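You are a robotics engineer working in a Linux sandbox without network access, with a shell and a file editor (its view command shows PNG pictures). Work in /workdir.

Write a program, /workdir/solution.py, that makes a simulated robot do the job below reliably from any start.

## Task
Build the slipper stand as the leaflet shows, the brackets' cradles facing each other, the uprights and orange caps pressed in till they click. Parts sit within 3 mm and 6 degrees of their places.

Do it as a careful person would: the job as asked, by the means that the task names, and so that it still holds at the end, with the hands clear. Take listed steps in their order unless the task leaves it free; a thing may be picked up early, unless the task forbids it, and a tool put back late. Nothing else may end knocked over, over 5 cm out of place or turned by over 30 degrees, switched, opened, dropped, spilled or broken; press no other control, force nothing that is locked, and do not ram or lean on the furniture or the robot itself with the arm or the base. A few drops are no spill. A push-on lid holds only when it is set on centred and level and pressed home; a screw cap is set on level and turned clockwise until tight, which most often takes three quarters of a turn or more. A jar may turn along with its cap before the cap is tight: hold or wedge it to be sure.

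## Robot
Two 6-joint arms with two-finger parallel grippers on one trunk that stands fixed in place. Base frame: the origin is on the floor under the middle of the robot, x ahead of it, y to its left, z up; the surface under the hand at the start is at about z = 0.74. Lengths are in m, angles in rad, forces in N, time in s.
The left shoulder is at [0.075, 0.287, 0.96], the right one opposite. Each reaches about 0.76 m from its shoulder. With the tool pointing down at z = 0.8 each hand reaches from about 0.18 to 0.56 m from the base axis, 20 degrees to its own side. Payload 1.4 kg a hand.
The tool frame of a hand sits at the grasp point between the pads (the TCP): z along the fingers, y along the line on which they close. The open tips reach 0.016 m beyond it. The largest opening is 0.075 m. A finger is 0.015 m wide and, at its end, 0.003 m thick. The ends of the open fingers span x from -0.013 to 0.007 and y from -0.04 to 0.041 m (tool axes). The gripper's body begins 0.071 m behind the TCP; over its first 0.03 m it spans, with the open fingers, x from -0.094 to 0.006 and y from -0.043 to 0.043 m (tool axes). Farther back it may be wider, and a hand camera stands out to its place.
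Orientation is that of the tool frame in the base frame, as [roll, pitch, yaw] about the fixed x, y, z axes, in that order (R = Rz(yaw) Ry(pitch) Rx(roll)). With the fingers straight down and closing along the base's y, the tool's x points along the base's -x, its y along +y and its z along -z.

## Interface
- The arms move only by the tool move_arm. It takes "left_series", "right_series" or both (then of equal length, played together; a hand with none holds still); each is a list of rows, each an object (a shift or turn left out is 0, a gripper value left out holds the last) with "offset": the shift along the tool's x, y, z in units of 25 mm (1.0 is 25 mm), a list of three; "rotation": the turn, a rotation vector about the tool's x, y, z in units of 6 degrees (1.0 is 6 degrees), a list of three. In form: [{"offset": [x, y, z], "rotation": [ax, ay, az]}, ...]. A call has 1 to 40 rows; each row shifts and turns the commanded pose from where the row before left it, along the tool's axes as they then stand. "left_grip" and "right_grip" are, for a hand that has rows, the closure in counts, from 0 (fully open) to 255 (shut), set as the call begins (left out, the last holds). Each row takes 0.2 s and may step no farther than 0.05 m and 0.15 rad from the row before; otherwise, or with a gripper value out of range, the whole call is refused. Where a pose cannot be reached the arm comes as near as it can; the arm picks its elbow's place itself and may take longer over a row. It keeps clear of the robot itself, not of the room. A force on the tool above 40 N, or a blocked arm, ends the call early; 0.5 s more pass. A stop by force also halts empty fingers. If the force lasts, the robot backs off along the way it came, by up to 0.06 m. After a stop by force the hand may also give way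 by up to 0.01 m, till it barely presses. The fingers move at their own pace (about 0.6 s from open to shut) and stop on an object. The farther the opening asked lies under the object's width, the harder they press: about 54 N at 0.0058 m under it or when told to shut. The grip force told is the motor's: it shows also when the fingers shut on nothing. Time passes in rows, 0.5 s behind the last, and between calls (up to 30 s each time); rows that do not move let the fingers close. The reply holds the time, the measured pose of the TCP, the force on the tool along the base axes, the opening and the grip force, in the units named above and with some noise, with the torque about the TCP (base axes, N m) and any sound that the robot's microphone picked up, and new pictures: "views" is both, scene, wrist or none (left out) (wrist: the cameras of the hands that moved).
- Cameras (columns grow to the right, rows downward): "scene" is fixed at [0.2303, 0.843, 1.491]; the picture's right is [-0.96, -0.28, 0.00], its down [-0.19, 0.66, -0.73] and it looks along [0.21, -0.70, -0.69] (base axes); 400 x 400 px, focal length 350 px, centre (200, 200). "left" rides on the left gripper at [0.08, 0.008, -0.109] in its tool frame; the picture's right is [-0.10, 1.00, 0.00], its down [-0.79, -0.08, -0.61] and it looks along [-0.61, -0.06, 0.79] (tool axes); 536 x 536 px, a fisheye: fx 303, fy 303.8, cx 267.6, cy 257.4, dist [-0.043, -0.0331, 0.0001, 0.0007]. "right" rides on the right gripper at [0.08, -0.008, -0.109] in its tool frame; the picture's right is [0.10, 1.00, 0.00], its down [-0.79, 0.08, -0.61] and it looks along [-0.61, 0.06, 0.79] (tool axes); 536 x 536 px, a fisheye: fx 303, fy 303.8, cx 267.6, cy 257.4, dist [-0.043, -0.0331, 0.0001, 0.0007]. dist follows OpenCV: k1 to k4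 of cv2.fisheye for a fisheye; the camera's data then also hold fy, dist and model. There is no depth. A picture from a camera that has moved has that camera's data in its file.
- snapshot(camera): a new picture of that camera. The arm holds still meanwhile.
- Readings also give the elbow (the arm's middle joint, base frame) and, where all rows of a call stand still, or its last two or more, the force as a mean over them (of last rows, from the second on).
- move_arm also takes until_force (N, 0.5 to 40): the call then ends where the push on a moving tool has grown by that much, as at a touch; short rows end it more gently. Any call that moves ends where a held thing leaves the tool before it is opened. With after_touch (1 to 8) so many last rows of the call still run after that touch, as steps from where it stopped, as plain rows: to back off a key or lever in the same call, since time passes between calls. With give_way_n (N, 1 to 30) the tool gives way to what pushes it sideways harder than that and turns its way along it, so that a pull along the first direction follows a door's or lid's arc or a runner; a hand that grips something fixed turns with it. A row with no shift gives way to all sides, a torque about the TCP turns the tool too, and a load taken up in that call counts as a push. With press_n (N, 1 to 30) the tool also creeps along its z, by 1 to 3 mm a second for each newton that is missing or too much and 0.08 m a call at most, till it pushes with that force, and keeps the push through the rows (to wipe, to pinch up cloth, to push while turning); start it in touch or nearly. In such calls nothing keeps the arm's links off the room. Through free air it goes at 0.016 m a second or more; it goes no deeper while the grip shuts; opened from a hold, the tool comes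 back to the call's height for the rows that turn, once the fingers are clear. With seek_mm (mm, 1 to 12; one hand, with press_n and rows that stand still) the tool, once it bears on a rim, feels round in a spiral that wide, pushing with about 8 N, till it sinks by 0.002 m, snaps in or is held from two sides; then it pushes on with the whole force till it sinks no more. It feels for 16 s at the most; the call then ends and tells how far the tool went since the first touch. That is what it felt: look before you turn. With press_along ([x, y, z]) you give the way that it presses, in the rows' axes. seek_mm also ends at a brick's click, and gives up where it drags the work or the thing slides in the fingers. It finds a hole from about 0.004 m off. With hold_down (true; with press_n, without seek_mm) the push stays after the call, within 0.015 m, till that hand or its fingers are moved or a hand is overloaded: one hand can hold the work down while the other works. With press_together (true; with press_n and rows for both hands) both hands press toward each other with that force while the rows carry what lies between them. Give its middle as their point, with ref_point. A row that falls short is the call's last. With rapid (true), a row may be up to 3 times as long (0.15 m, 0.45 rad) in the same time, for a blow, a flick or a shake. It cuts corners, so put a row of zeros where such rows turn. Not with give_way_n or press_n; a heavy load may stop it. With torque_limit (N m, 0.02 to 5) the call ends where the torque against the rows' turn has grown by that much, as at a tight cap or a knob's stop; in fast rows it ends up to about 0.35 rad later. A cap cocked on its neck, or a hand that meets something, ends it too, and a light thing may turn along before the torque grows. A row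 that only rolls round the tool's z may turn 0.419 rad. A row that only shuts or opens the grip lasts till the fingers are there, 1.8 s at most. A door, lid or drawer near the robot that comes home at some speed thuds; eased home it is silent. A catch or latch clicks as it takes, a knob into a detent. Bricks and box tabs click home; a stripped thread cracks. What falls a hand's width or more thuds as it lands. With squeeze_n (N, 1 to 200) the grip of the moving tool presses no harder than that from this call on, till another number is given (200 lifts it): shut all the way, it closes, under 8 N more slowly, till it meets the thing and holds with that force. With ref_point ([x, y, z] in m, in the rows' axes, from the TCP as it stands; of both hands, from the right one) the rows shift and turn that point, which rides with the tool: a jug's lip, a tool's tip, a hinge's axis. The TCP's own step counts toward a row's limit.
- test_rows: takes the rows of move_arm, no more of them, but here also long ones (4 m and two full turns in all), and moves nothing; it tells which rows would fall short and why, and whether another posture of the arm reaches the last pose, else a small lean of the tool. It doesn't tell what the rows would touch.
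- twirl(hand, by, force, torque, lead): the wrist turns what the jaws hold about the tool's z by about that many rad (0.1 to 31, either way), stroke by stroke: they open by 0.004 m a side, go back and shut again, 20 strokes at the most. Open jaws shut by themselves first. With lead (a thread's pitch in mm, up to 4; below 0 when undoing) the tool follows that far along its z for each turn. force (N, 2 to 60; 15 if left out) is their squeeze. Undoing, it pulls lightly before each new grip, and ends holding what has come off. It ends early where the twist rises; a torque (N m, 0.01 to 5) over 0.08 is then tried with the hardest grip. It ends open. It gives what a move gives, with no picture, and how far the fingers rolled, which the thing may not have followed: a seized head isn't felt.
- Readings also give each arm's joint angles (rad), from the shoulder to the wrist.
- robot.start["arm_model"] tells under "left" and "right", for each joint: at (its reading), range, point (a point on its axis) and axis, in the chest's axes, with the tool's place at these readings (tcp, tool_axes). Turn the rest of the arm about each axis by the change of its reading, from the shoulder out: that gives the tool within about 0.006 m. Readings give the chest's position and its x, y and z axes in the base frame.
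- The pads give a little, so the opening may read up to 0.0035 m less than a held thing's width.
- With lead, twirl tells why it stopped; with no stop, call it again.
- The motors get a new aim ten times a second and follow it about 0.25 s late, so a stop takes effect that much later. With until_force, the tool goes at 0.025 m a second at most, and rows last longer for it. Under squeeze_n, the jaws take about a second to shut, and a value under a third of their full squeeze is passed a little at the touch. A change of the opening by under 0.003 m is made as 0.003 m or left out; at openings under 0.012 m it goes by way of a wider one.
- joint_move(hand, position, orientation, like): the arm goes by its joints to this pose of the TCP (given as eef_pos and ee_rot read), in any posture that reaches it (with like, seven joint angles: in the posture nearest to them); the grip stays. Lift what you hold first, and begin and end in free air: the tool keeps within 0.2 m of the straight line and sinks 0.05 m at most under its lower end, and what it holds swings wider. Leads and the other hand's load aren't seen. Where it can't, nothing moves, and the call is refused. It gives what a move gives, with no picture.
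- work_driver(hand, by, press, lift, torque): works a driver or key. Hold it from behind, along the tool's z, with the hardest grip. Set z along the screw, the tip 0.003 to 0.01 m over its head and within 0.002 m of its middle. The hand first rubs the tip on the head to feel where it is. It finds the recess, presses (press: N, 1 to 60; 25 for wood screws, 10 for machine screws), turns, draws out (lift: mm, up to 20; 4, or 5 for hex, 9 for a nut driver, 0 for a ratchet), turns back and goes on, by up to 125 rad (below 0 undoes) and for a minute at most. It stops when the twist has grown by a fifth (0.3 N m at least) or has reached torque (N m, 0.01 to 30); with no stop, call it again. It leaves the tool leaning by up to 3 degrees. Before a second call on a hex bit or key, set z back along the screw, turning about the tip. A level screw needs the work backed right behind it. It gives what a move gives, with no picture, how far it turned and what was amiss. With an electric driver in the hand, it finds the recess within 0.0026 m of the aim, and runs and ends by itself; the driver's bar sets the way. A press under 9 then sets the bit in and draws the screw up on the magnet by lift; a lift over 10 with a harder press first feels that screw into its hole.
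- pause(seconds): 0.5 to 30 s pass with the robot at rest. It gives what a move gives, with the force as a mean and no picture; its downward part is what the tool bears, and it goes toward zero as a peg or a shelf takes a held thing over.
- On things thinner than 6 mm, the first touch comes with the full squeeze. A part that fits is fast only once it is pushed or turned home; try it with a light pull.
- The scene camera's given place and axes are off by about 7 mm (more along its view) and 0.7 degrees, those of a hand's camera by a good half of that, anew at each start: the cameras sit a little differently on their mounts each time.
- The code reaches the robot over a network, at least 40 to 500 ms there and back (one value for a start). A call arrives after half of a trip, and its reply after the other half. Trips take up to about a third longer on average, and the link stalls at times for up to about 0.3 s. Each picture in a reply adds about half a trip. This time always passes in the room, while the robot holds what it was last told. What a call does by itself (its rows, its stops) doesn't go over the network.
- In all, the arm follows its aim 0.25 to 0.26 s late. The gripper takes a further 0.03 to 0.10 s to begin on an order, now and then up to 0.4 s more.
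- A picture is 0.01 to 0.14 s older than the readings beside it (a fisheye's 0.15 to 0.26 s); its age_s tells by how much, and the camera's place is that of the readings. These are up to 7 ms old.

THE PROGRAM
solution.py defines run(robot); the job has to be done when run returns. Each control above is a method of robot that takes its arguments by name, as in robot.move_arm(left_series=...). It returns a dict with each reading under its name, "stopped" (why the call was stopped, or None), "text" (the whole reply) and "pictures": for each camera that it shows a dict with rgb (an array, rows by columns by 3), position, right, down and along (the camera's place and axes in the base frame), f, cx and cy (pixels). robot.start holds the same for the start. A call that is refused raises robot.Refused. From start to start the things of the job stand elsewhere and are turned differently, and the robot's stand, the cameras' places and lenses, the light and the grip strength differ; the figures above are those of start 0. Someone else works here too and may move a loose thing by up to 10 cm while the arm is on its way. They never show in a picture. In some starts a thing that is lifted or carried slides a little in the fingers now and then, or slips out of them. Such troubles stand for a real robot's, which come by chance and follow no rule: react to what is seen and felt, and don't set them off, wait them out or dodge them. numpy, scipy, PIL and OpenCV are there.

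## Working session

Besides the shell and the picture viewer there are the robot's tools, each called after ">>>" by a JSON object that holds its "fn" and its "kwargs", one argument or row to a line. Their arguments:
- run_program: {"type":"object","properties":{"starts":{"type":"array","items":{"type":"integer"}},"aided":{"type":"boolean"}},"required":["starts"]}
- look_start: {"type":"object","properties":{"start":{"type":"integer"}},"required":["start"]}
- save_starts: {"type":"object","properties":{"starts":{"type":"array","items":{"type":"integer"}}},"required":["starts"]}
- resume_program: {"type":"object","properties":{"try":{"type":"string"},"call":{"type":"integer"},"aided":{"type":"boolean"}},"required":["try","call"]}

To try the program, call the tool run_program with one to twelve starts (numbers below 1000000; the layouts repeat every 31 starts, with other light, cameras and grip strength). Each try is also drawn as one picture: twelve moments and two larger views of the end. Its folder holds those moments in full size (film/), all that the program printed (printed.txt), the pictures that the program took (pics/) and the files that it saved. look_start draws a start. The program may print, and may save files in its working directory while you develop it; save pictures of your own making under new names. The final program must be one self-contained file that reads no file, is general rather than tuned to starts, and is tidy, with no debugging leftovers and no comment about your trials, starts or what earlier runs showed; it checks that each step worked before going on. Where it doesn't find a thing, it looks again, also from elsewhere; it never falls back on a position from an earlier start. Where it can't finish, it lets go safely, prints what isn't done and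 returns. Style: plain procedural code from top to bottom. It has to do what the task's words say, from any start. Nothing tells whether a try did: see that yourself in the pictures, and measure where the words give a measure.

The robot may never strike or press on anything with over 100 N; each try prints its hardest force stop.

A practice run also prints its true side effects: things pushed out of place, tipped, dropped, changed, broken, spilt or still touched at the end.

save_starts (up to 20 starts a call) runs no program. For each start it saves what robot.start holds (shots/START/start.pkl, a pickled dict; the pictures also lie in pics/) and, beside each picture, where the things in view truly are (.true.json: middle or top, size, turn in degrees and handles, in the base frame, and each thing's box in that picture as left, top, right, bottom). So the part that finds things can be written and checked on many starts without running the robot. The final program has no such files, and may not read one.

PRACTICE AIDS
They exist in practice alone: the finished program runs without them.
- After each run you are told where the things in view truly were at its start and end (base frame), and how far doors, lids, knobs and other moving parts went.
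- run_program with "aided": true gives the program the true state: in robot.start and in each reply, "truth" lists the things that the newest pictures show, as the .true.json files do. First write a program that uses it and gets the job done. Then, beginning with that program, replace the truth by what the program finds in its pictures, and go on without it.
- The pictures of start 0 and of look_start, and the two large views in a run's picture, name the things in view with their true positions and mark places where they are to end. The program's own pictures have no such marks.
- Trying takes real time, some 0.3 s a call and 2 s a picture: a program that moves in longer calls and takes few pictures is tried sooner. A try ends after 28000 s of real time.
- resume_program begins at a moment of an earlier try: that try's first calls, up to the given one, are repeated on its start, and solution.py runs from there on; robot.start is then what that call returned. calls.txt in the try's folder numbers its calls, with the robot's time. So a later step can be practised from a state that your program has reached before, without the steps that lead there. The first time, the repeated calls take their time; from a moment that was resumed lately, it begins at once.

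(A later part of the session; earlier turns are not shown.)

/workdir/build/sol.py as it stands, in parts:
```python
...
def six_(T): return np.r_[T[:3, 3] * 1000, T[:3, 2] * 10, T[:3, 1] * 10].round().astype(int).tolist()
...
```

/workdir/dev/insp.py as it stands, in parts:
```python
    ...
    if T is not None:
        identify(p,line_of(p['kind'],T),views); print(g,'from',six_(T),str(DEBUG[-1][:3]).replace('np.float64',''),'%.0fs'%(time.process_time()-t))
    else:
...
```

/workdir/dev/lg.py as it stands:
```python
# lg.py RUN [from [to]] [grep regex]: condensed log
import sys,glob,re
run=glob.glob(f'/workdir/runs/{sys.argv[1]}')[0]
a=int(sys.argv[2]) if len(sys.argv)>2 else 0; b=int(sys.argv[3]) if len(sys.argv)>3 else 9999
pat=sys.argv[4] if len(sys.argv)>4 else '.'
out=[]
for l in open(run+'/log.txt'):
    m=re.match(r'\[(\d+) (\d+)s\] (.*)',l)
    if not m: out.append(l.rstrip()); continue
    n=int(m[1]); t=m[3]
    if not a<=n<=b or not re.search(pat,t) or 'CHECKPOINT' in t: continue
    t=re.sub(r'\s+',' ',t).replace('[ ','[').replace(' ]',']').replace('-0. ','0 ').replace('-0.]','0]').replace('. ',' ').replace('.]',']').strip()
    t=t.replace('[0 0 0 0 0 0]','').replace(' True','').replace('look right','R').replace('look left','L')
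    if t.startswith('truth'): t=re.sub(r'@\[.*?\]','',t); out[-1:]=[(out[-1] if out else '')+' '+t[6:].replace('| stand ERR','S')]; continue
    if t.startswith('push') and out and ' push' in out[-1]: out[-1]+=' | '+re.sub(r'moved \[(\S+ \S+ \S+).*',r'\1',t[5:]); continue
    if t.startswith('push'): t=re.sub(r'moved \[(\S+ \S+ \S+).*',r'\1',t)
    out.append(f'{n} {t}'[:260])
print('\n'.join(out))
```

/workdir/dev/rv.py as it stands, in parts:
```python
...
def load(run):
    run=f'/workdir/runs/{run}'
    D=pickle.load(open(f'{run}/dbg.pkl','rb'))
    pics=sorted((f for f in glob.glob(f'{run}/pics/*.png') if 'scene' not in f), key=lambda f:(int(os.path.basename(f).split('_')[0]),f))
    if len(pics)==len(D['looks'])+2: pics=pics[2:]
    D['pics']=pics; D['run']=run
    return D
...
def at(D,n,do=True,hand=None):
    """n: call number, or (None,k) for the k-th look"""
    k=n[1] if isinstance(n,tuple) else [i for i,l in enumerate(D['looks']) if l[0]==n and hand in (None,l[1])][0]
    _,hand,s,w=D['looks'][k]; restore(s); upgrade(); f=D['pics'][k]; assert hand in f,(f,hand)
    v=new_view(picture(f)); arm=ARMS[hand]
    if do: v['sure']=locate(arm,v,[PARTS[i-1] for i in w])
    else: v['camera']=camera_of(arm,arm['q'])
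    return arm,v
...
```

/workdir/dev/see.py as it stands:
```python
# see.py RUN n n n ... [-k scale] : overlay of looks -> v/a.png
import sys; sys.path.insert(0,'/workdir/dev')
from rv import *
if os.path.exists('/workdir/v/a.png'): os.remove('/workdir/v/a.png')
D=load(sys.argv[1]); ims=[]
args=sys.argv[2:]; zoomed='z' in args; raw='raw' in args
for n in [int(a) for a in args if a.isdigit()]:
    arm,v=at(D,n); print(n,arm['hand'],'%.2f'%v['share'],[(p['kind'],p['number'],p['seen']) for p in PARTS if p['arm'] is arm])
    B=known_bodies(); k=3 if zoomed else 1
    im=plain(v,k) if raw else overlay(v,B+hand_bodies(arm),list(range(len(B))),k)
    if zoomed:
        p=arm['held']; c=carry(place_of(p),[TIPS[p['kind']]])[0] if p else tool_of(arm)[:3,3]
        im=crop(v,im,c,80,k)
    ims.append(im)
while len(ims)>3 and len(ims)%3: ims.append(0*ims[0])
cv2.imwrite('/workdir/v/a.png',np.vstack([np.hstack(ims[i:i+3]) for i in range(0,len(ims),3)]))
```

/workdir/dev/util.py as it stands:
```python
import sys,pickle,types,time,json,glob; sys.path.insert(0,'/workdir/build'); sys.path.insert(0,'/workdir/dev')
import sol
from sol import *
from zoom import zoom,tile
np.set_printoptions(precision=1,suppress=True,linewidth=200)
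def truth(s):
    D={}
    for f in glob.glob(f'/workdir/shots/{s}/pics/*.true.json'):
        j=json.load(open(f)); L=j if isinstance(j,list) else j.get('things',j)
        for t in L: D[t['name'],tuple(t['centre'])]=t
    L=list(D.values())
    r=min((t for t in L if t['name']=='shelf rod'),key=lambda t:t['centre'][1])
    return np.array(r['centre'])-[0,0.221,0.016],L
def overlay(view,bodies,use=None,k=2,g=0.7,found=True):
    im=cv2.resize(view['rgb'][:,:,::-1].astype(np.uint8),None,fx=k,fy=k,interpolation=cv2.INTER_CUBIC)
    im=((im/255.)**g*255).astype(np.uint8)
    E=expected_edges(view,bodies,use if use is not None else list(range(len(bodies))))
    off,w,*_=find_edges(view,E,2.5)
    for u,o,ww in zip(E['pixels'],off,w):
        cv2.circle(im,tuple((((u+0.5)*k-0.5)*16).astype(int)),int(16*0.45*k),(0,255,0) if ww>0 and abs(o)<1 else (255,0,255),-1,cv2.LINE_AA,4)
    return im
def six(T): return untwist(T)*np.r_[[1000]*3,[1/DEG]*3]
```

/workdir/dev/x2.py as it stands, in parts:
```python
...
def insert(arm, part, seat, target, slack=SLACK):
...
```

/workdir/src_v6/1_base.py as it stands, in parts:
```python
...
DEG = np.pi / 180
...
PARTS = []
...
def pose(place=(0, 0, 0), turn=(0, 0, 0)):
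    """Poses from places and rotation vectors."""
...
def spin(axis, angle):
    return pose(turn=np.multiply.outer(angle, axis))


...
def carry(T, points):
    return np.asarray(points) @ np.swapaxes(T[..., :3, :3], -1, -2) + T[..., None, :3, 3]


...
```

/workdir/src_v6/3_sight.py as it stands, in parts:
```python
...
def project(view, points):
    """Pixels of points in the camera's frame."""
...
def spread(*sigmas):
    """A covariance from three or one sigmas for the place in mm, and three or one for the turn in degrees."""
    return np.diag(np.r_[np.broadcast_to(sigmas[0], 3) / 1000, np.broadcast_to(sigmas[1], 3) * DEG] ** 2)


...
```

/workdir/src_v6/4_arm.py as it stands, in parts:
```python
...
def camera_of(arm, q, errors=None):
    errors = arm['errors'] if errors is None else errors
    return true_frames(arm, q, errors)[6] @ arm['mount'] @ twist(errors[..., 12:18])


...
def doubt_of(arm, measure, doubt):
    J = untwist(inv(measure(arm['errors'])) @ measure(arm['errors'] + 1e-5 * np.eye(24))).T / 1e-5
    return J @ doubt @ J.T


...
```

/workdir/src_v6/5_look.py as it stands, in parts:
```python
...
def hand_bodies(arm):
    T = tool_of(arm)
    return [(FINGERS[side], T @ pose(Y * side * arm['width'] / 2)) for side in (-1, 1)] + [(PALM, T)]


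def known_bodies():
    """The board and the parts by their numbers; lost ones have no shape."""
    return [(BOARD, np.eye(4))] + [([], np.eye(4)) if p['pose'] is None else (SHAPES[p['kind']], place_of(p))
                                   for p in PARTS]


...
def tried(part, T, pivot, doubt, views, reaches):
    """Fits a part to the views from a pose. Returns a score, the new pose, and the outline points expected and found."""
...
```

```bash
cd /workdir && python dev/lg.py 018_start30 520 800 'PLAN|MOVED|LOST|PICK|PUT|INSPECT|SEARCH|SURVEY|TEXT|RESYNC' | cut -c1-220; echo ======; python dev/lg.py 018_start29 500 800 'PLAN|MOVED|LOST|PICK|PUT|INSPECT|SEARCH|SURVEY|TEXT|RESYNC' | cut -c1-220
```

```text
528 PICK w 0.0218
573 PUT
577 MOVED cap14 fresh
592 TEXT move_arm heard: snap
594 PLAN cap13 right cost 9.9 grasp [-5 1 12 13 150 -4] to [-65 150 201 0 0 60] final cpu 0
599 INSPECT cap13 [([-30, -347, 15, 0, 0, 10, 0, 10, 0], 25.6)] ERR[0.1 -0.3 -0.3]@[-30 -347 12] y-112.0 t0
599 PLAN cap13 right cost 9.9 grasp [-5 1 12 13 150 -4] to [-65 150 201 0 0 60] final cpu 0
608 PICK w 0.0218
631 TEXT move_arm heard: snap
632 PUT
636 MOVED cap13 clicked fresh
636 PLAN cap12 right cost 10.1 grasp [-6 0 11 0 140 0] to [123 -151 201 0 0 10] final cpu 0
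640 INSPECT cap12 [([-53, -295, 15, 0, 0, 10, 0, 10, 0], 27.0), ([-52, -295, 13, -8, 0, 6, 0, -10, 0], 1.9), ([-52, -296, 13, 0, 8, 6, -10, 0, 0], 1.4)] ERR[0 -0.2 -0.4]@[-53 -295 12] y60.0 t0
640 PLAN cap12 right cost 10.1 grasp [-6 0 11 0 140 0] to [123 -151 201 0 0 10] final cpu 0
654 PICK w 0.0218
671 TEXT move_arm heard: snap
672 PUT
676 MOVED cap12 clicked fresh
676 PLAN cap15 left cost inf grasp [0 0 -7 0 0 0] to [-115 -381 12 -104 37 104] cpu 5
680 INSPECT cap15 [([-116, -381, 12, -8, 6, 0, -6, -8, 0], 10.8)] ERR[-0.6 -0.9 0]@[-112 -382 12] y47.0 t93
680 PLAN cap15 left cost inf grasp [0 0 -7 0 0 0] to [-116 -381 12 -106 35 106] cpu 5
684 INSPECT cap15 [([-115, -381, 12, -8, 6, 0, -6, -8, 0], 14.7)] ERR[-0.5 -1.3 -0.2]@[-112 -382 12] y47.0 t93
684 PLAN cap15 left cost inf grasp [0 0 -7 0 0 0] to [-115 -381 12 -105 36 105] cpu 5
688 LOST cap15
688 PICK_OUT 2 cpu 1 cap15 None;
688 INSPECT cap15 [([-65, -148, 201, 0, 0, 10, 0, 10, 0], 0)]
692 PICK_OUT 2 cpu 0 cap15 [-114, -381, 12, -8, 6, 0, -6, -8, 0];
692 SEARCH
692 PLAN cap15 left cost inf grasp [0 0 -7 0 0 0] to [-114 -381 12 -104 37 105] cpu 5
696 INSPECT cap15 [([-115, -381, 12, -8, 6, 0, -6, -8, 0], 15.5), ([-114, -382, 13, -6, 5, 6, -6, -8, 0], -3.2)] ERR[-0.5 -1.2 -0.1]@[-112 -382 12] y47.0 t93
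696 PLAN cap15 left cost inf grasp [0 0 -7 0 0 0] to [-115 -381 12 -105 37 105] cpu 5
700 INSPECT cap15 [([-116, -381, 12, -8, 6, 0, -6, -8, 0], 12.7)] ERR[-0.6 -1.1 0]@[-112 -382 12] y47.0 t93
700 PLAN cap15 left cost inf grasp [0 0 -7 0 0 0] to [-116 -381 12 -106 36 106] cpu 5
704 INSPECT cap15 [([-115, -380, 12, -8, 6, 0, -6, -8, 0], 9.9)] ERR[-0.4 -0.5 -0.1]@[-112 -382 12] y47.0 t93
704 PLAN cap15 left cost inf grasp [0 0 -7 0 0 0] to [-115 -380 12 -106 36 106] cpu 5
708 INSPECT cap15 [([-115, -381, 12, -8, 6, 0, -6, -8, 0], 25.0), ([-114, -382, 13, -6, 5, 6, -6, -8, 0], 5.3), ([-112, -384, 8, 0, 0, -10, 0, 10, 0], -2.1)] ERR[-0.3 -1.3 -0.1]@[-112 -382 12] y47.0 t93
708 PLAN cap15 left cost inf grasp [0 0 -7 0 0 0] to [-115 -381 12 -105 37 105] cpu 5
712 INSPECT cap15 [([-115, -380, 12, -8, 6, 0, -6, -8, 0], 14.2)] ERR[-0.5 -0.6 -0.1]@[-112 -382 12] y47.0 t93
712 PLAN cap15 left cost inf grasp [0 0 -7 0 0 0] to [-115 -380 12 -106 35 106] cpu 6
716 INSPECT cap15 [([-115, -380, 12, -8, 6, 0, -6, -8, 0], 8.0)] ERR[-0.4 -0.7 -0.2]@[-112 -382 12] y47.0 t93
716 PLAN cap15 left cost inf grasp [0 0 -7 0 0 0] to [-115 -380 12 -105 37 105] cpu 5
720 LOST cap15
720 PICK_OUT 2 cpu 2 cap15 None;
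720 INSPECT cap15 [([-66, -149, 201, 0, 0, 10, 0, 10, 0], 0)]
724 PICK_OUT 2 cpu 1 cap15 [-115, -381, 12, -8, 6, 0, -6, -8, 0];
724 SEARCH
724 PLAN cap15 left cost inf grasp [0 0 -7 0 0 0] to [-115 -381 12 -106 35 106] cpu 6
728 INSPECT cap15 [([-115, -381, 12, -8, 6, 0, -6, -8, 0], 20.0)] ERR[-0.2 -0.8 -0.2]@[-112 -382 12] y47.0 t93
728 PLAN cap15 left cost inf grasp [0 0 -7 0 0 0] to [-115 -381 12 -106 36 106] cpu 5
732 LOST cap15
732 PICK_OUT 2 cpu 1 cap15 None;
732 INSPECT cap15 [([-65, -149, 201, 0, 0, 10, 0, 10, 0], 0)]
736 PICK_OUT 2 cpu 0 cap15 [-114, -381, 12, -8, 6, 0, -6, -8, 0];
736 SEARCH
736 PLAN cap15 left cost inf grasp [0 0 -7 0 0 0] to [-114 -381 12 -105 37 105] cpu 5
740 INSPECT cap15 [([-115, -380, 12, -8, 6, 0, -6, -8, 0], 13.0)] ERR[-0.1 -0.4 -0.4]@[-112 -382 12] y47.0 t93
740 PLAN cap15 left cost inf grasp [0 0 -7 0 0 0] to [-115 -380 12 -106 36 106] cpu 5
744 INSPECT cap15 [([-115, -381, 12, -8, 6, 0, -6, -8, 0], 19.7)] ERR[-0.4 -1 -0.1]@[-112 -382 12] y47.0 t93
======
510 TEXT move_arm heard: snap
511 PUT
515 MOVED cap13 clicked fresh
515 PLAN cap12 left cost 8.9 grasp [-3 4 12 76 132 -20] to [-69 150 201 0 0 70] final cpu 0
520 LOST cap12
520 PICK_OUT 2 cpu 1 cap12 None;
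520 INSPECT cap12 [([-67, -150, 201, 0, 0, 10, 0, 10, 0], 0)]
524 PICK_OUT 2 cpu 1 cap12 [-100, -268, 12, -4, 9, 0, -9, -4, 0];
524 SEARCH
524 PLAN cap14 left cost 10.3 grasp [-4 5 11 60 129 -22] to [-69 150 201 0 0 60] final cpu 0
528 INSPECT cap14 [([-37, -393, 15, 0, 0, 10, 0, 10, 0], 29.6)] ERR[0 -0.4 -0.3]@[-37 -393 12] y141.0 t0
528 PLAN cap14 left cost 10.3 grasp [-4 5 11 60 129 -22] to [-69 150 201 0 0 60] final cpu 0
548 PICK w 0.0222
567 TEXT move_arm left hand out of reach, approached as far as the arm can: row 1 (row 1: the arm would meet the robot's body; short by 0.007 m and 0.035 rad)
567 RESYNC left [4 118 154 327 -33 4]
570 PUT
574 MOVED cap14 fresh
588 TEXT move_arm heard: snap
590 PLAN cap15 right cost 10.3 grasp [-6 0 11 0 140 0] to [123 -149 201 0 0 30] final cpu 0
595 INSPECT cap15 [([67, -404, 15, 0, 0, 10, 0, 10, 0], 28.6)] ERR[0.2 -0.4 -0.4]@[67 -404 12] y179.0 t0
595 PLAN cap15 right cost 10.3 grasp [-6 0 11 0 140 0] to [123 -149 201 0 0 30] final cpu 0
607 PICK w 0.0218
629 PUT
633 MOVED cap15 fresh
646 TEXT move_arm heard: snap
648 PLAN cap12 left cost inf grasp [0 0 -7 0 0 0] to [-100 -268 12 -87 56 87] cpu 5
652 INSPECT cap12 [([-99, -269, 12, -4, 9, 0, -9, -4, 0], 13.8), ([-99, -269, 12, -4, 9, 0, -9, -4, 0], 13.8), ([-100, -268, 12, 4, -9, 0, 9, 4, 0], 0.8)] ERR[0.4 -1.2 -0.3]@[-98 -271 12] y29.0 t93
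652 PLAN cap12 left cost inf grasp [0 0 -7 0 0 0] to [-99 -269 12 -88 55 88] cpu 5
656 INSPECT cap12 [([-99, -269, 12, -4, 9, 0, -9, -4, 0], 9.6), ([-99, -269, 12, -4, 9, 0, -9, -4, 0], 9.1)] ERR[0.4 -1 -0.2]@[-98 -271 12] y29.0 t93
656 PLAN cap12 left cost inf grasp [0 0 -7 0 0 0] to [-99 -269 12 -86 57 86] cpu 6
660 INSPECT cap12 [([-100, -268, 12, -4, 9, 0, -9, -4, 0], 20.3), ([-100, -268, 12, -4, 9, 0, -9, -4, 0], 19.9), ([-100, -270, 13, -6, 5, 6, -7, -8, 0], 6.8)] ERR[0 -0.4 -0.2]@[-98 -271 12] y29.0 t93
660 PLAN cap12 left cost inf grasp [0 0 -7 0 0 0] to [-100 -268 12 -87 56 87] cpu 6
664 INSPECT cap12 [([-99, -268, 12, -4, 9, 0, -9, -4, 0], 19.1), ([-99, -268, 12, -4, 9, 0, -9, -4, 0], 17.1), ([-99, -269, 13, -5, 6, 6, -7, -7, 0], 6.2)] ERR[0.3 -0.6 -0.1]@[-98 -271 12] y29.0 t93
664 PLAN cap12 left cost inf grasp [0 0 -7 0 0 0] to [-99 -268 12 -88 55 88] cpu 6
668 INSPECT cap12 [([-99, -268, 12, -4, 9, 0, -9, -4, 0], 19.5), ([-99, -269, 13, -6, 6, 6, -7, -7, 0], 0.7)] ERR[0.2 -0.7 -0.2]@[-98 -271 12] y29.0 t93
668 PLAN cap12 left cost inf grasp [0 0 -7 0 0 0] to [-99 -268 12 -88 55 88] cpu 5
673 INSPECT cap12 [([-99, -268, 12, -4, 9, 0, -9, -4, 0], 19.5), ([-99, -268, 12, -4, 9, 0, -9, -4, 0], 18.0), ([-99, -268, 13, -5, 6, 6, -7, -7, 0], 11.2)] ERR[0.5 -0.5 -0.1]@[-98 -271 12] y29.0 t93
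673 PLAN cap12 left cost inf grasp [0 0 -7 0 0 0] to [-99 -268 12 -88 55 87] cpu 6
678 INSPECT cap12 [([-99, -268, 12, -4, 9, 0, -9, -4, 0], 20.5), ([-99, -268, 13, -5, 6, 6, -8, -6, 0], 9.7)] ERR[0.6 -0.5 -0.1]@[-98 -271 12] y29.0 t93
678 PLAN cap12 left cost inf grasp [0 0 -7 0 0 0] to [-99 -268 12 -88 55 88] cpu 6
682 INSPECT cap12 [([-100, -269, 12, -4, 9, 0, -9, -4, 0], 8.9), ([-98, -269, 8, 0, 0, -10, 0, 10, 0], 3.4), ([-100, -268, 12, -2, 10, 0, -10, -2, 0], 1.3)] ERR[-0.1 -1.4 -0.2]@[-98 -271 12] y29.0 t93
682 PLAN cap12 left cost inf grasp [0 0 -7 0 0 0] to [-100 -269 12 -88 55 88] cpu 6
686 INSPECT cap12 [([-99, -268, 12, -4, 9, 0, -9, -4, 0], 13.0)] ERR[0.2 -0.8 -0.2]@[-98 -271 12] y29.0 t93
686 PLAN cap12 left cost inf grasp [0 0 -7 0 0 0] to [-99 -268 12 -87 56 87] cpu 6
690 INSPECT cap12 [([-99, -268, 12, -4, 9, 0, -9, -4, 0], 17.5), ([-99, -268, 12, -4, 9, 0, -9, -4, 0], 17.0), ([-99, -269, 13, -6, 6, 6, -7, -7, 0], 6.2)] ERR[0.2 -0.8 -0.1]@[-98 -271 12] y29.0 t93
690 PLAN cap12 left cost inf grasp [0 0 -7 0 0 0] to [-99 -268 12 -88 55 88] cpu 6
695 INSPECT cap12 [([-99, -268, 12, -4, 9, 0, -9, -4, 0], 20.8), ([-99, -268, 12, -4, 9, 0, -9, -4, 0], 16.9), ([-99, -269, 13, -6, 6, 6, -7, -7, 0], 5.7)] ERR[0.4 -0.5 -0.1]@[-98 -271 12] y29.0 t93
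695 PLAN cap12 left cost inf grasp [0 0 -7 0 0 0] to [-99 -268 12 -88 55 88] cpu 6
700 INSPECT cap12 [([-99, -269, 12, -5, 9, 0, -9, -5, 0], 16.5), ([-99, -269, 12, -5, 9, 0, -9, -5, 0], 16.0), ([-98, -270, 8, 0, 0, -10, 0, 10, 0], 1.2)] ERR[0.3 -1.1 -0.3]@[-98 -271 12] y29.0 t93
700 PLAN cap12 left cost inf grasp [0 0 -7 0 0 0] to [-99 -269 12 -89 54 89] cpu 6
705 LOST cap12
705 PICK_OUT 2 cpu 1 cap12 None;
705 INSPECT cap12 [([-66, -149, 201, 0, 0, 10, 0, 10, 0], 0)]
709 PICK_OUT 2 cpu 1 cap12 [-100, -268, 12, -4, 9, 0, -9, -4, 0];
709 SEARCH
```

```bash
cd /workdir && python dev/lg.py 018_start14 290 900 'PLAN|MOVED|LOST|PICK|PUT|INSPECT|SEARCH|SURVEY|TEXT|RESYNC' | grep -v "heard: snap" | cut -c1-200 | tail -62; python dev/see.py 018_start15 243 245 253 255 266 268 raw
```

```text
576 PICK w 0.0218
595 PUT
599 MOVED cap12 clicked fresh
599 PLAN cap14 right cost 14.1 grasp [-9 0 2 156 0 90] to [-73 -146 201 0 0 -42] final cpu 0
603 LOST cap14
603 PICK_OUT 2 cpu 1 cap14 None;
603 INSPECT cap14 [([-73, -146, 201, 0, 0, 10, 0, 10, 0], 0)]
607 PICK_OUT 2 cpu 1 cap14 [-113, -370, 12, 3, 10, 0, -10, 3, 0];
607 SEARCH
607 PLAN cap14 right cost 14.1 grasp [-9 0 2 156 0 90] to [-73 -146 201 0 0 -42] final cpu 0
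611 INSPECT cap14 [([-114, -369, 12, 4, 9, 0, -9, 4, 0], 10.0), ([-114, -369, 12, 3, 9, 0, -9, 3, 0], 8.5), ([-115, -369, 13, -1, 8, 6, -10, -1, 0], 4.8)] ERR[-1 -0.5 -0.3]@[-114 -372 12] y-11.0 t93
611 PLAN cap14 right cost 15.1 grasp [-9 0 2 156 0 90] to [-72 -146 201 0 0 -42] final cpu 0
622 PICK w 0.0223
645 TEXT move_arm stopped in row 2 (right hand): the arm was blocked (hand on something outside); the commanded pose is now the measured one
645 RESYNC right [1 156 103 -65 -535 -11]
648 PUT
652 MOVED cap14 fresh
672 SURVEY cap cap12 18/18 cap13 11/11 cap14 25/25 cap15 13/14 rod6 101/103 rod7 52/95 rod8 70/93 rod9 104/105 cap12 12/12 cap13 16/16 cap14 12/13 cap15 30/30 rod6 129/129 rod8 71/96 rod9 64/84
672 PLAN rod7 right cost 12.3 grasp [-3 -2 101 -130 -35 -91] to [90 -2 177 71 68 -71] final cpu 0
677 INSPECT rod7 [([89, 2, 178, 0, -10, 0, 10, 0, 0], 51.5)] ERR[-0.9 3.4 0.7]@[90 -1 177] y-92.0 t34
682 SURVEY rod False rod6 121/121 rod7 43/100 rod8 87/110 rod9 82/97 rod6 103/104 rod7 80/80 rod8 92/92 rod9 100/101
682 PLAN rod7 right cost 12.1 grasp [-3 -2 101 -130 -35 -91] to [90 -2 177 71 68 -71] final cpu 0
686 INSPECT rod7 [([91, 2, 176, 0, -10, 0, 10, 0, -1], 51.0)] ERR[0.6 3.2 -0.9]@[90 -1 177] y-92.0 t34
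691 SURVEY rod False rod6 61/61 rod7 72/77 rod8 91/91 rod9 98/100 rod6 104/104 rod7 47/92 rod8 66/100 rod9 54/71
691 PLAN rod7 right cost 12.8 grasp [-3 -3 101 -114 -42 -96] to [90 -2 177 66 76 -78] final cpu 0
697 INSPECT rod7 [([90, -4, 177, 0, -10, 0, 10, 0, 0], 64.7)] ERR[-0.5 -2.8 0.4]@[90 -1 177] y-92.0 t34
702 SURVEY rod False rod6 117/117 rod7 48/100 rod8 86/112 rod9 79/96 rod6 99/99 rod7 60/61 rod8 91/91 rod9 97/99
702 PLAN rod7 left cost 12.4 grasp [-3 -2 -101 -18 68 26] to [90 -2 177 71 68 -71] final cpu 0
707 INSPECT rod7 [([90, 2, 177, 0, -10, 0, 10, 0, -1], 36.3)] ERR[-0.4 2.9 0.3]@[90 -1 177] y-92.0 t34
712 SURVEY rod False rod6 108/108 rod7 51/94 rod8 73/100 rod9 54/72 rod6 100/100 rod7 29/29 rod8 92/92 rod9 99/100
712 PLAN rod7 right cost 12.4 grasp [-3 -2 101 -130 -35 -91] to [90 -2 177 71 68 -71] final cpu 0
717 INSPECT rod7 [([90, -2, 177, 0, -10, 0, 10, 0, -1], 41.1)] ERR[0 -1.3 0]@[90 -1 177] y-92.0 t34
722 SURVEY rod False rod6 122/122 rod7 42/100 rod8 84/110 rod9 74/97 rod6 101/102 rod7 39/39 rod8 91/91 rod9 95/98
722 PLAN rod7 left cost 12.6 grasp [-3 -3 -101 -28 77 33] to [90 -2 177 66 76 -78] final cpu 0
727 LOST rod7
727 PICK_OUT 2 cpu 1 rod7 None;
727 INSPECT rod7 [([90, -2, 177, 0, 0, 10, 10, 0, 0], 0)]
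732 PICK_OUT 2 cpu 1 rod7 None;
737 PICK_OUT 3 cpu 1 rod7 None;
741 PICK_OUT 3 cpu 1 rod7 None;
744 PICK_OUT 3 cpu 1 rod7 [90, 4, 177, 0, -10, 0, 10, 0, 0];
744 SEARCH
744 PLAN rod7 right cost 12.0 grasp [-3 -2 101 -130 -35 -91] to [90 -2 177 71 68 -71] final cpu 0
748 INSPECT rod7 [([86, 10, 179, 0, -10, 0, 10, 0, -1], 73.2)] ERR[-3.6 11.2 1.8]@[90 -1 177] y-92.0 t34
748 PLAN rod7 right cost 12.5 grasp [-3 -2 101 -124 -45 -87] to [90 -2 177 66 76 -78] final cpu 0
751 PICK False w 0.027
751 MOVED rod7
751 PLAN rod7 left cost 12.7 grasp [-3 -2 -81 -24 67 35] to [90 -2 177 66 76 -78] final cpu 0
756 INSPECT rod7 [([92, 18, 176, -1, -10, 0, 10, 0, 1], 59.2)] ERR[1.9 19.2 -1.3]@[90 -1 177] y-92.0 t34
756 PLAN rod7 left cost 13.9 grasp [-3 -2 -81 -21 78 25] to [90 -2 177 71 68 -71] final cpu 0
774 PICK w 0.0097
785 PUT
791 MOVED rod7 fresh
796 SURVEY rod False rod6 130/132 rod7 14/108 rod8 98/111 rod9 84/84 rod6 125/125 rod7 24/100 rod8 80/106 rod9 71/100
796 PLAN rod7 left cost 11.4 grasp [-3 -2 -101 -21 78 25] to [89 2 177 70 69 -70] final cpu 0
804 LOST rod7
804 PICK_OUT 2 cpu 1 rod7 None;
804 INSPECT rod7 [([85, 4, 177, 0, 0, 10, 10, 0, 0], 0)]
813 PICK_OUT 2 cpu 0 rod7 None;
818 PICK_OUT 3 cpu 1 rod7 None;
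823 PICK_OUT 3 cpu 1 rod7 None;
826 PICK_OUT 3 cpu 1 rod7 None;
243 right 0.68 []
245 right 0.74 []
253 right 0.85 []
255 right 0.74 []
266 right 0.83 []
268 right 0.68 []
```

View /workdir/v/a.png

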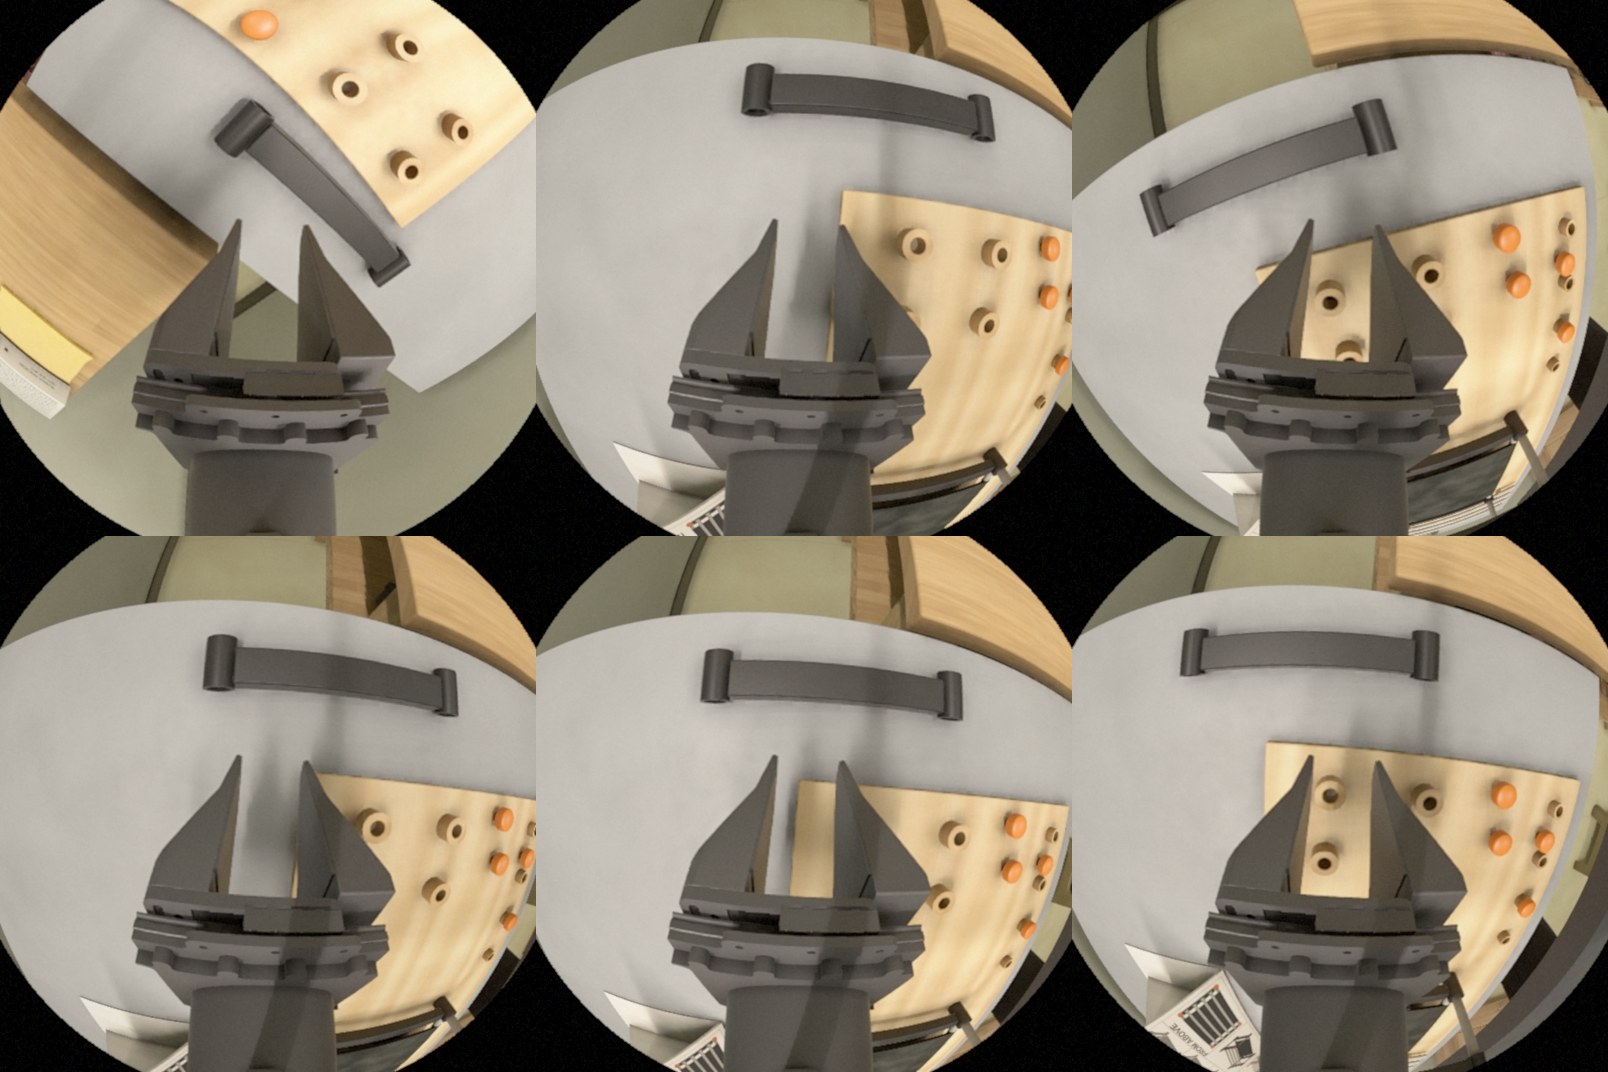

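```bash
cd /workdir && cat dev/see.py; python dev/lg.py 018_start14 666 690 look | cut -c1-100; python dev/see.py 018_start14 670 672 680 682 691 754
```

```text
# see.py RUN n n n ... [-k scale] : overlay of looks -> v/a.png
import sys; sys.path.insert(0,'/workdir/dev')
from rv import *
if os.path.exists('/workdir/v/a.png'): os.remove('/workdir/v/a.png')
D=load(sys.argv[1]); ims=[]
args=sys.argv[2:]; zoomed='z' in args; raw='raw' in args
for n in [int(a) for a in args if a.isdigit()]:
    arm,v=at(D,n); print(n,arm['hand'],'%.2f'%v['share'],[(p['kind'],p['number'],p['seen']) for p in PARTS if p['arm'] is arm])
    B=known_bodies(); k=3 if zoomed else 1
    im=plain(v,k) if raw else overlay(v,B+hand_bodies(arm),list(range(len(B))),k)
    if zoomed:
        p=arm['held']; c=carry(place_of(p),[TIPS[p['kind']]])[0] if p else tool_of(arm)[:3,3]
        im=crop(v,im,c,80,k)
    ims.append(im)
while len(ims)>3 and len(ims)%3: ims.append(0*ims[0])
cv2.imwrite('/workdir/v/a.png',np.vstack([np.hstack(ims[i:i+3]) for i in range(0,len(ims),3)]))
669 R 0.84 jump [-0.7 -0.2 -0.9] stand [0 0 0]
672 L 0.92 jump [0.9 -0.3 0.1] stand [-0.1 0 0]
674 L 0.81 jump [0.3 0.1 -1.1] stand [-0.1 0 0]
677 R 0.86 jump [-0.2 -0.6 -1.3] stand [0.1 0.1 0]
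679 R 0.91 jump [-0.2 -0.6 -0.4] stand [0.1 0.1 0]
682 L 0.87 jump [1 1.3 0.5] stand [-0.3 -0.1 0]
684 L 0.85 jump [0.4 -0.2 -0.9] stand [-0.1 0.1 0]
686 L 0.86 jump [0.4 0.8 -1.5] stand [-0.1 0 0]
688 L 0.88 jump [0.2 0.1 0.2] stand [-0.1 0.1 0]Traceback (most recent call last):
  File "/workdir/dev/see.py", line 8, in <module>
    arm,v=at(D,n); print(n,arm['hand'],'%.2f'%v['share'],[(p['kind'],p['number'],p['seen']) for p in PARTS if p['arm'] is arm])
          ~~^^^^^
  File "/workdir/dev/rv.py", line 25, in at
    k=n[1] if isinstance(n,tuple) else [i for i,l in enumerate(D['looks']) if l[0]==n and hand in (None,l[1])][0]
                                       ~~~~~~~~~~~~~~~~~~~~~~~~~~~~~~~~~~~~~~~~~~~~~~~~~~~~~~~~~~~~~~~~~~~~~~~^^^
IndexError: list index out of range
```

```bash
cd /workdir && python dev/see.py 018_start14 669 672 679 682 688 677
```

```text
669 right 0.84 []
672 left 0.92 []
679 right 0.91 []
682 left 0.87 []
688 left 0.88 []
677 right 0.86 []
```

View /workdir/v/a.png

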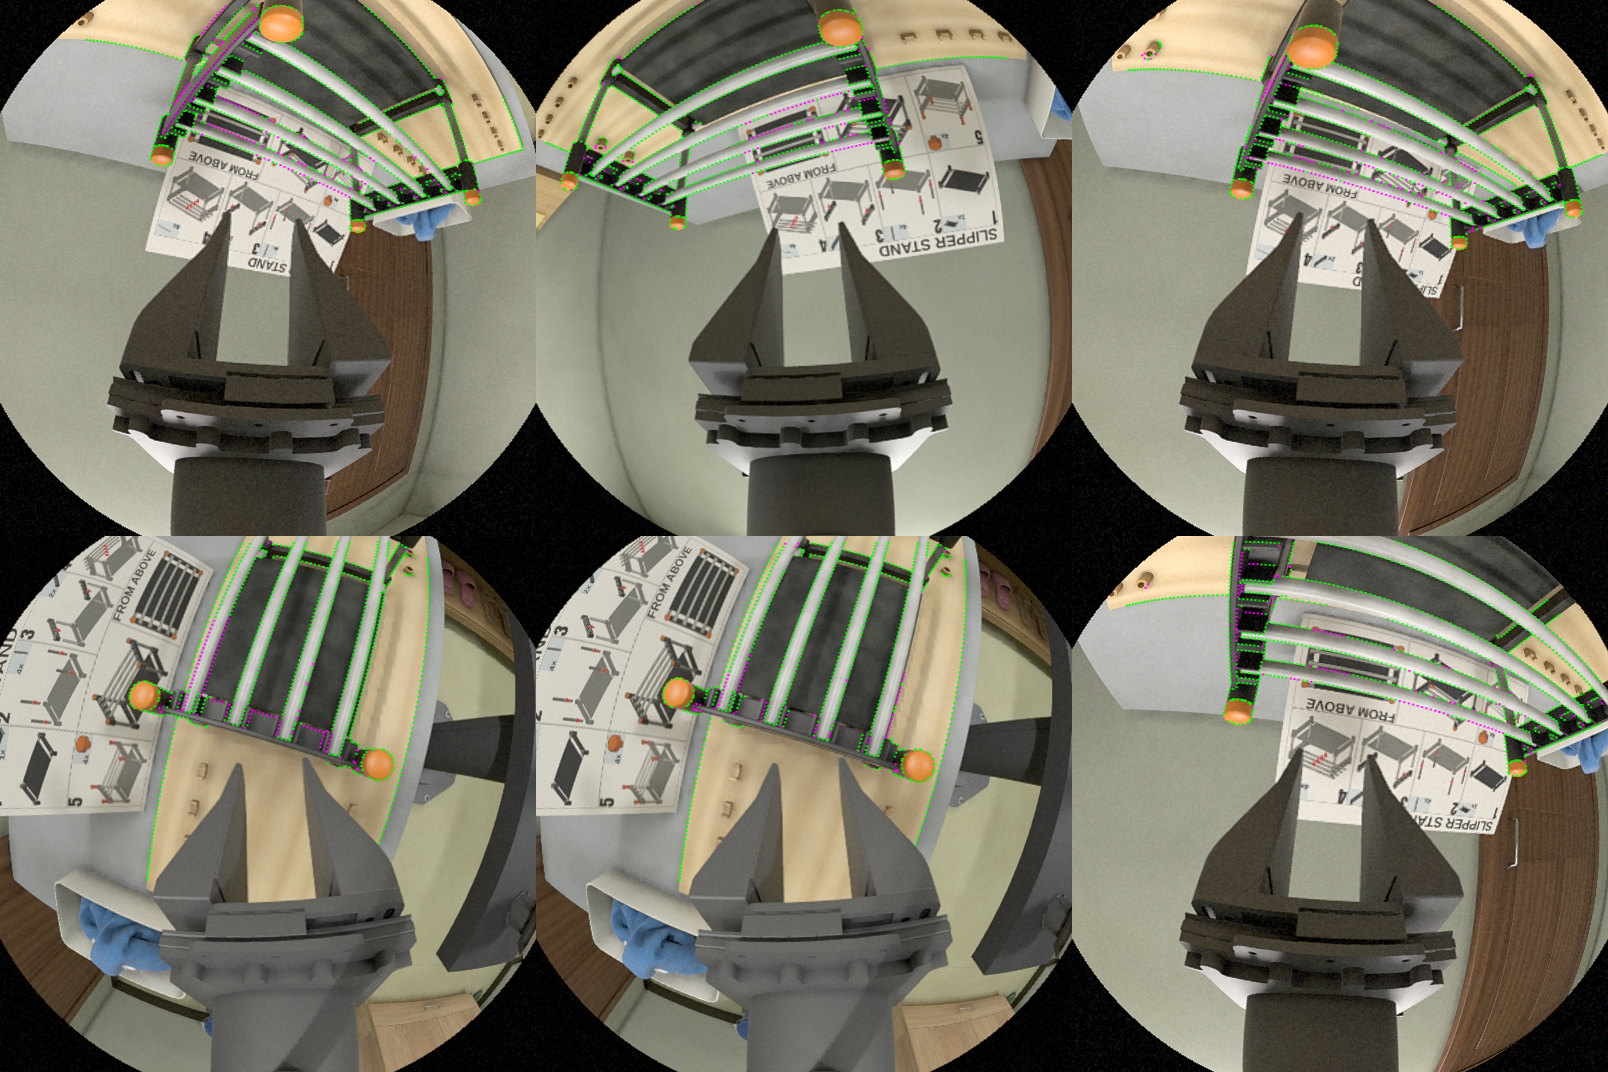

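```bash
cd /workdir && cat > /tmp/t.py <<'E'
import sys; sys.path.insert(0,'/workdir/dev')
from rv import *
D=load('018_start15')
for sgn in (1,-1):
  R=spin(Z,(2+90*(1-sgn))*DEG)@spin(X,np.pi/2)
  T=pose((0.144,-0.519,0.0003))@R@pose((0,0.0006,-0.02025)); print(six_(T))
  for n in (243,245,253,255,260,262,266,268,285,287):
    arm,v=at(D,n); p=PARTS[10]; p['pose']=None
    piv=pose((0.144,-0.519,0))
    r=max((tried(p,pose((0,d,0))@T,piv,spread((8,5,0.5),(1,1,2)),[v],(16,11,7,4,3,2.5)) for d in (-0.005,0,0.005)),key=first)
    def cam(e): return camera_of(arm,arm['q'],e)
    def rel(e): return cam(e)@inv(cam(arm['errors']))@piv
    print(n,'%.2f'%v['share'],'%.0f'%r[0],r[2],six(inv(piv)@r[1]@inv(T)@piv),'sd',np.sqrt(np.diag(doubt_of(arm,rel,arm['doubt'])))[:3]*1000)
E
python /tmp/t.py | sed 's/np.float64//g'
```

```text
[143, -499, 1, 0, -10, 0, 0, 0, 10]
243 0.68 -29 ((178.0), (69.0)) [-7.7 16.1 -0.1 -0.2  0.1  0.5] sd [0.6 0.3 0.8]
245 0.74 14 ((263.0), (159.0)) [ 2.4 -1.1  0.1 -0.   0.   0.2] sd [0.6 0.3 1.2]
253 0.85 45 ((267.0), (192.0)) [ 0.5  0.4  0.2  0.1 -0.2  0.2] sd [0.5 0.4 1.1]
255 0.74 -4 ((283.0), (152.0)) [ 1.2 -1.2  0.2  0.3  0.3  0. ] sd [1.1 0.3 1.6]
260 0.56 50 ((169.0), (143.0)) [ 1.5 -3.   0.   0.7  0.   0.2] sd [0.9 0.5 1.8]
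262 0.84 23 ((233.0), (151.0)) [ 0.9  0.   0.2  0.1 -0.3  0.3] sd [0.6 0.6 1.4]
266 0.83 -5 ((275.0), (146.0)) [ 1.7 -2.   0.1  0.5  0.   0. ] sd [0.5 0.4 1.6]
268 0.68 -6 ((256.0), (135.0)) [-0.3 -2.4  0.1  0.3 -0.1  0.2] sd [0.5 0.4 1.3]
285 0.86 21 ((230.0), (148.0)) [ 0.2 -0.1  0.2 -0.2  0.   0.3] sd [0.5 0.6 1.2]
287 0.64 -16 ((277.0), (136.0)) [-0.3 -2.3  0.1  0.4 -0.   0.2] sd [0.4 0.4 1.2]
[145, -539, 1, 0, 10, 0, 0, 0, 10]
243 0.68 -67 ((123.0), (1.0)) [-0.1 -4.2 -0.  -0.  -0.  -0.1] sd [0.6 0.3 0.8]
245 0.74 26 ((169.0), (119.0)) [2.3 4.3 0.  0.  0.  0.1] sd [0.6 0.3 1.2]
253 0.85 84 ((266.0), (230.0)) [ 0.6  5.7  0.2 -0.1  0.2  0.2] sd [0.5 0.4 1.1]
255 0.74 26 ((226.0), (150.0)) [1.  4.3 0.1 0.1 0.2 0. ] sd [1.1 0.3 1.6]
260 0.56 81 ((258.0), (223.0)) [ 0.7  2.9  0.3 -0.2  0.2  0.2] sd [0.9 0.5 1.8]
262 0.84 -1 ((215.0), (117.0)) [ 0.6  5.1  0.2 -0.1 -0.4  0.7] sd [0.6 0.6 1.4]
266 0.83 17 ((221.0), (139.0)) [1.6 3.4 0.1 0.1 0.  0. ] sd [0.5 0.4 1.6]
268 0.68 15 ((205.0), (128.0)) [-0.3  3.2  0.2  0.1 -0.1  0.2] sd [0.5 0.4 1.3]
285 0.86 9 ((162.0), (98.0)) [ 1.1  5.8  0.  -0.1 -0.1  0.2] sd [0.5 0.6 1.2]
287 0.64 24 ((228.0), (149.0)) [ 0.6  3.4  0.2  0.1 -0.   0.1] sd [0.4 0.4 1.2]
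```

```bash
cd /workdir && cat > /tmp/t.py <<'E'
import sys; sys.path.insert(0,'/workdir/dev')
from rv import *
D=load('018_start15'); rows=[]
for n in (253,266):
  for sgn in (1,-1):
    R=spin(Z,(2+90*(1-sgn))*DEG)@spin(X,np.pi/2)
    T=pose((0.144,-0.519,0.0003))@R@pose((0,0.0006,-0.02025))
    arm,v=at(D,n); p=PARTS[10]; p['pose']=None
    piv=pose((0.144,-0.519,0))
    r=max((tried(p,pose((0,d,0))@T,piv,spread((8,5,0.5),(1,1,2)),[v],(16,11,7,4,3,2.5)) for d in (-0.005,0,0.005)),key=first)
    p['pose']=r[1]; B=known_bodies(); im=overlay(v,B+hand_bodies(arm),[11],5)
    u=project(v,carry(inv(v['camera']),[piv[:3,3]]))[0].astype(int)
    rows.append(im[(u[1]-28)*5:(u[1]+42)*5,(u[0]-160)*5:(u[0]+140)*5])
cv2.imwrite('v/a.png',np.vstack(rows))
E
python /tmp/t.py
```

```text
(no output)
```

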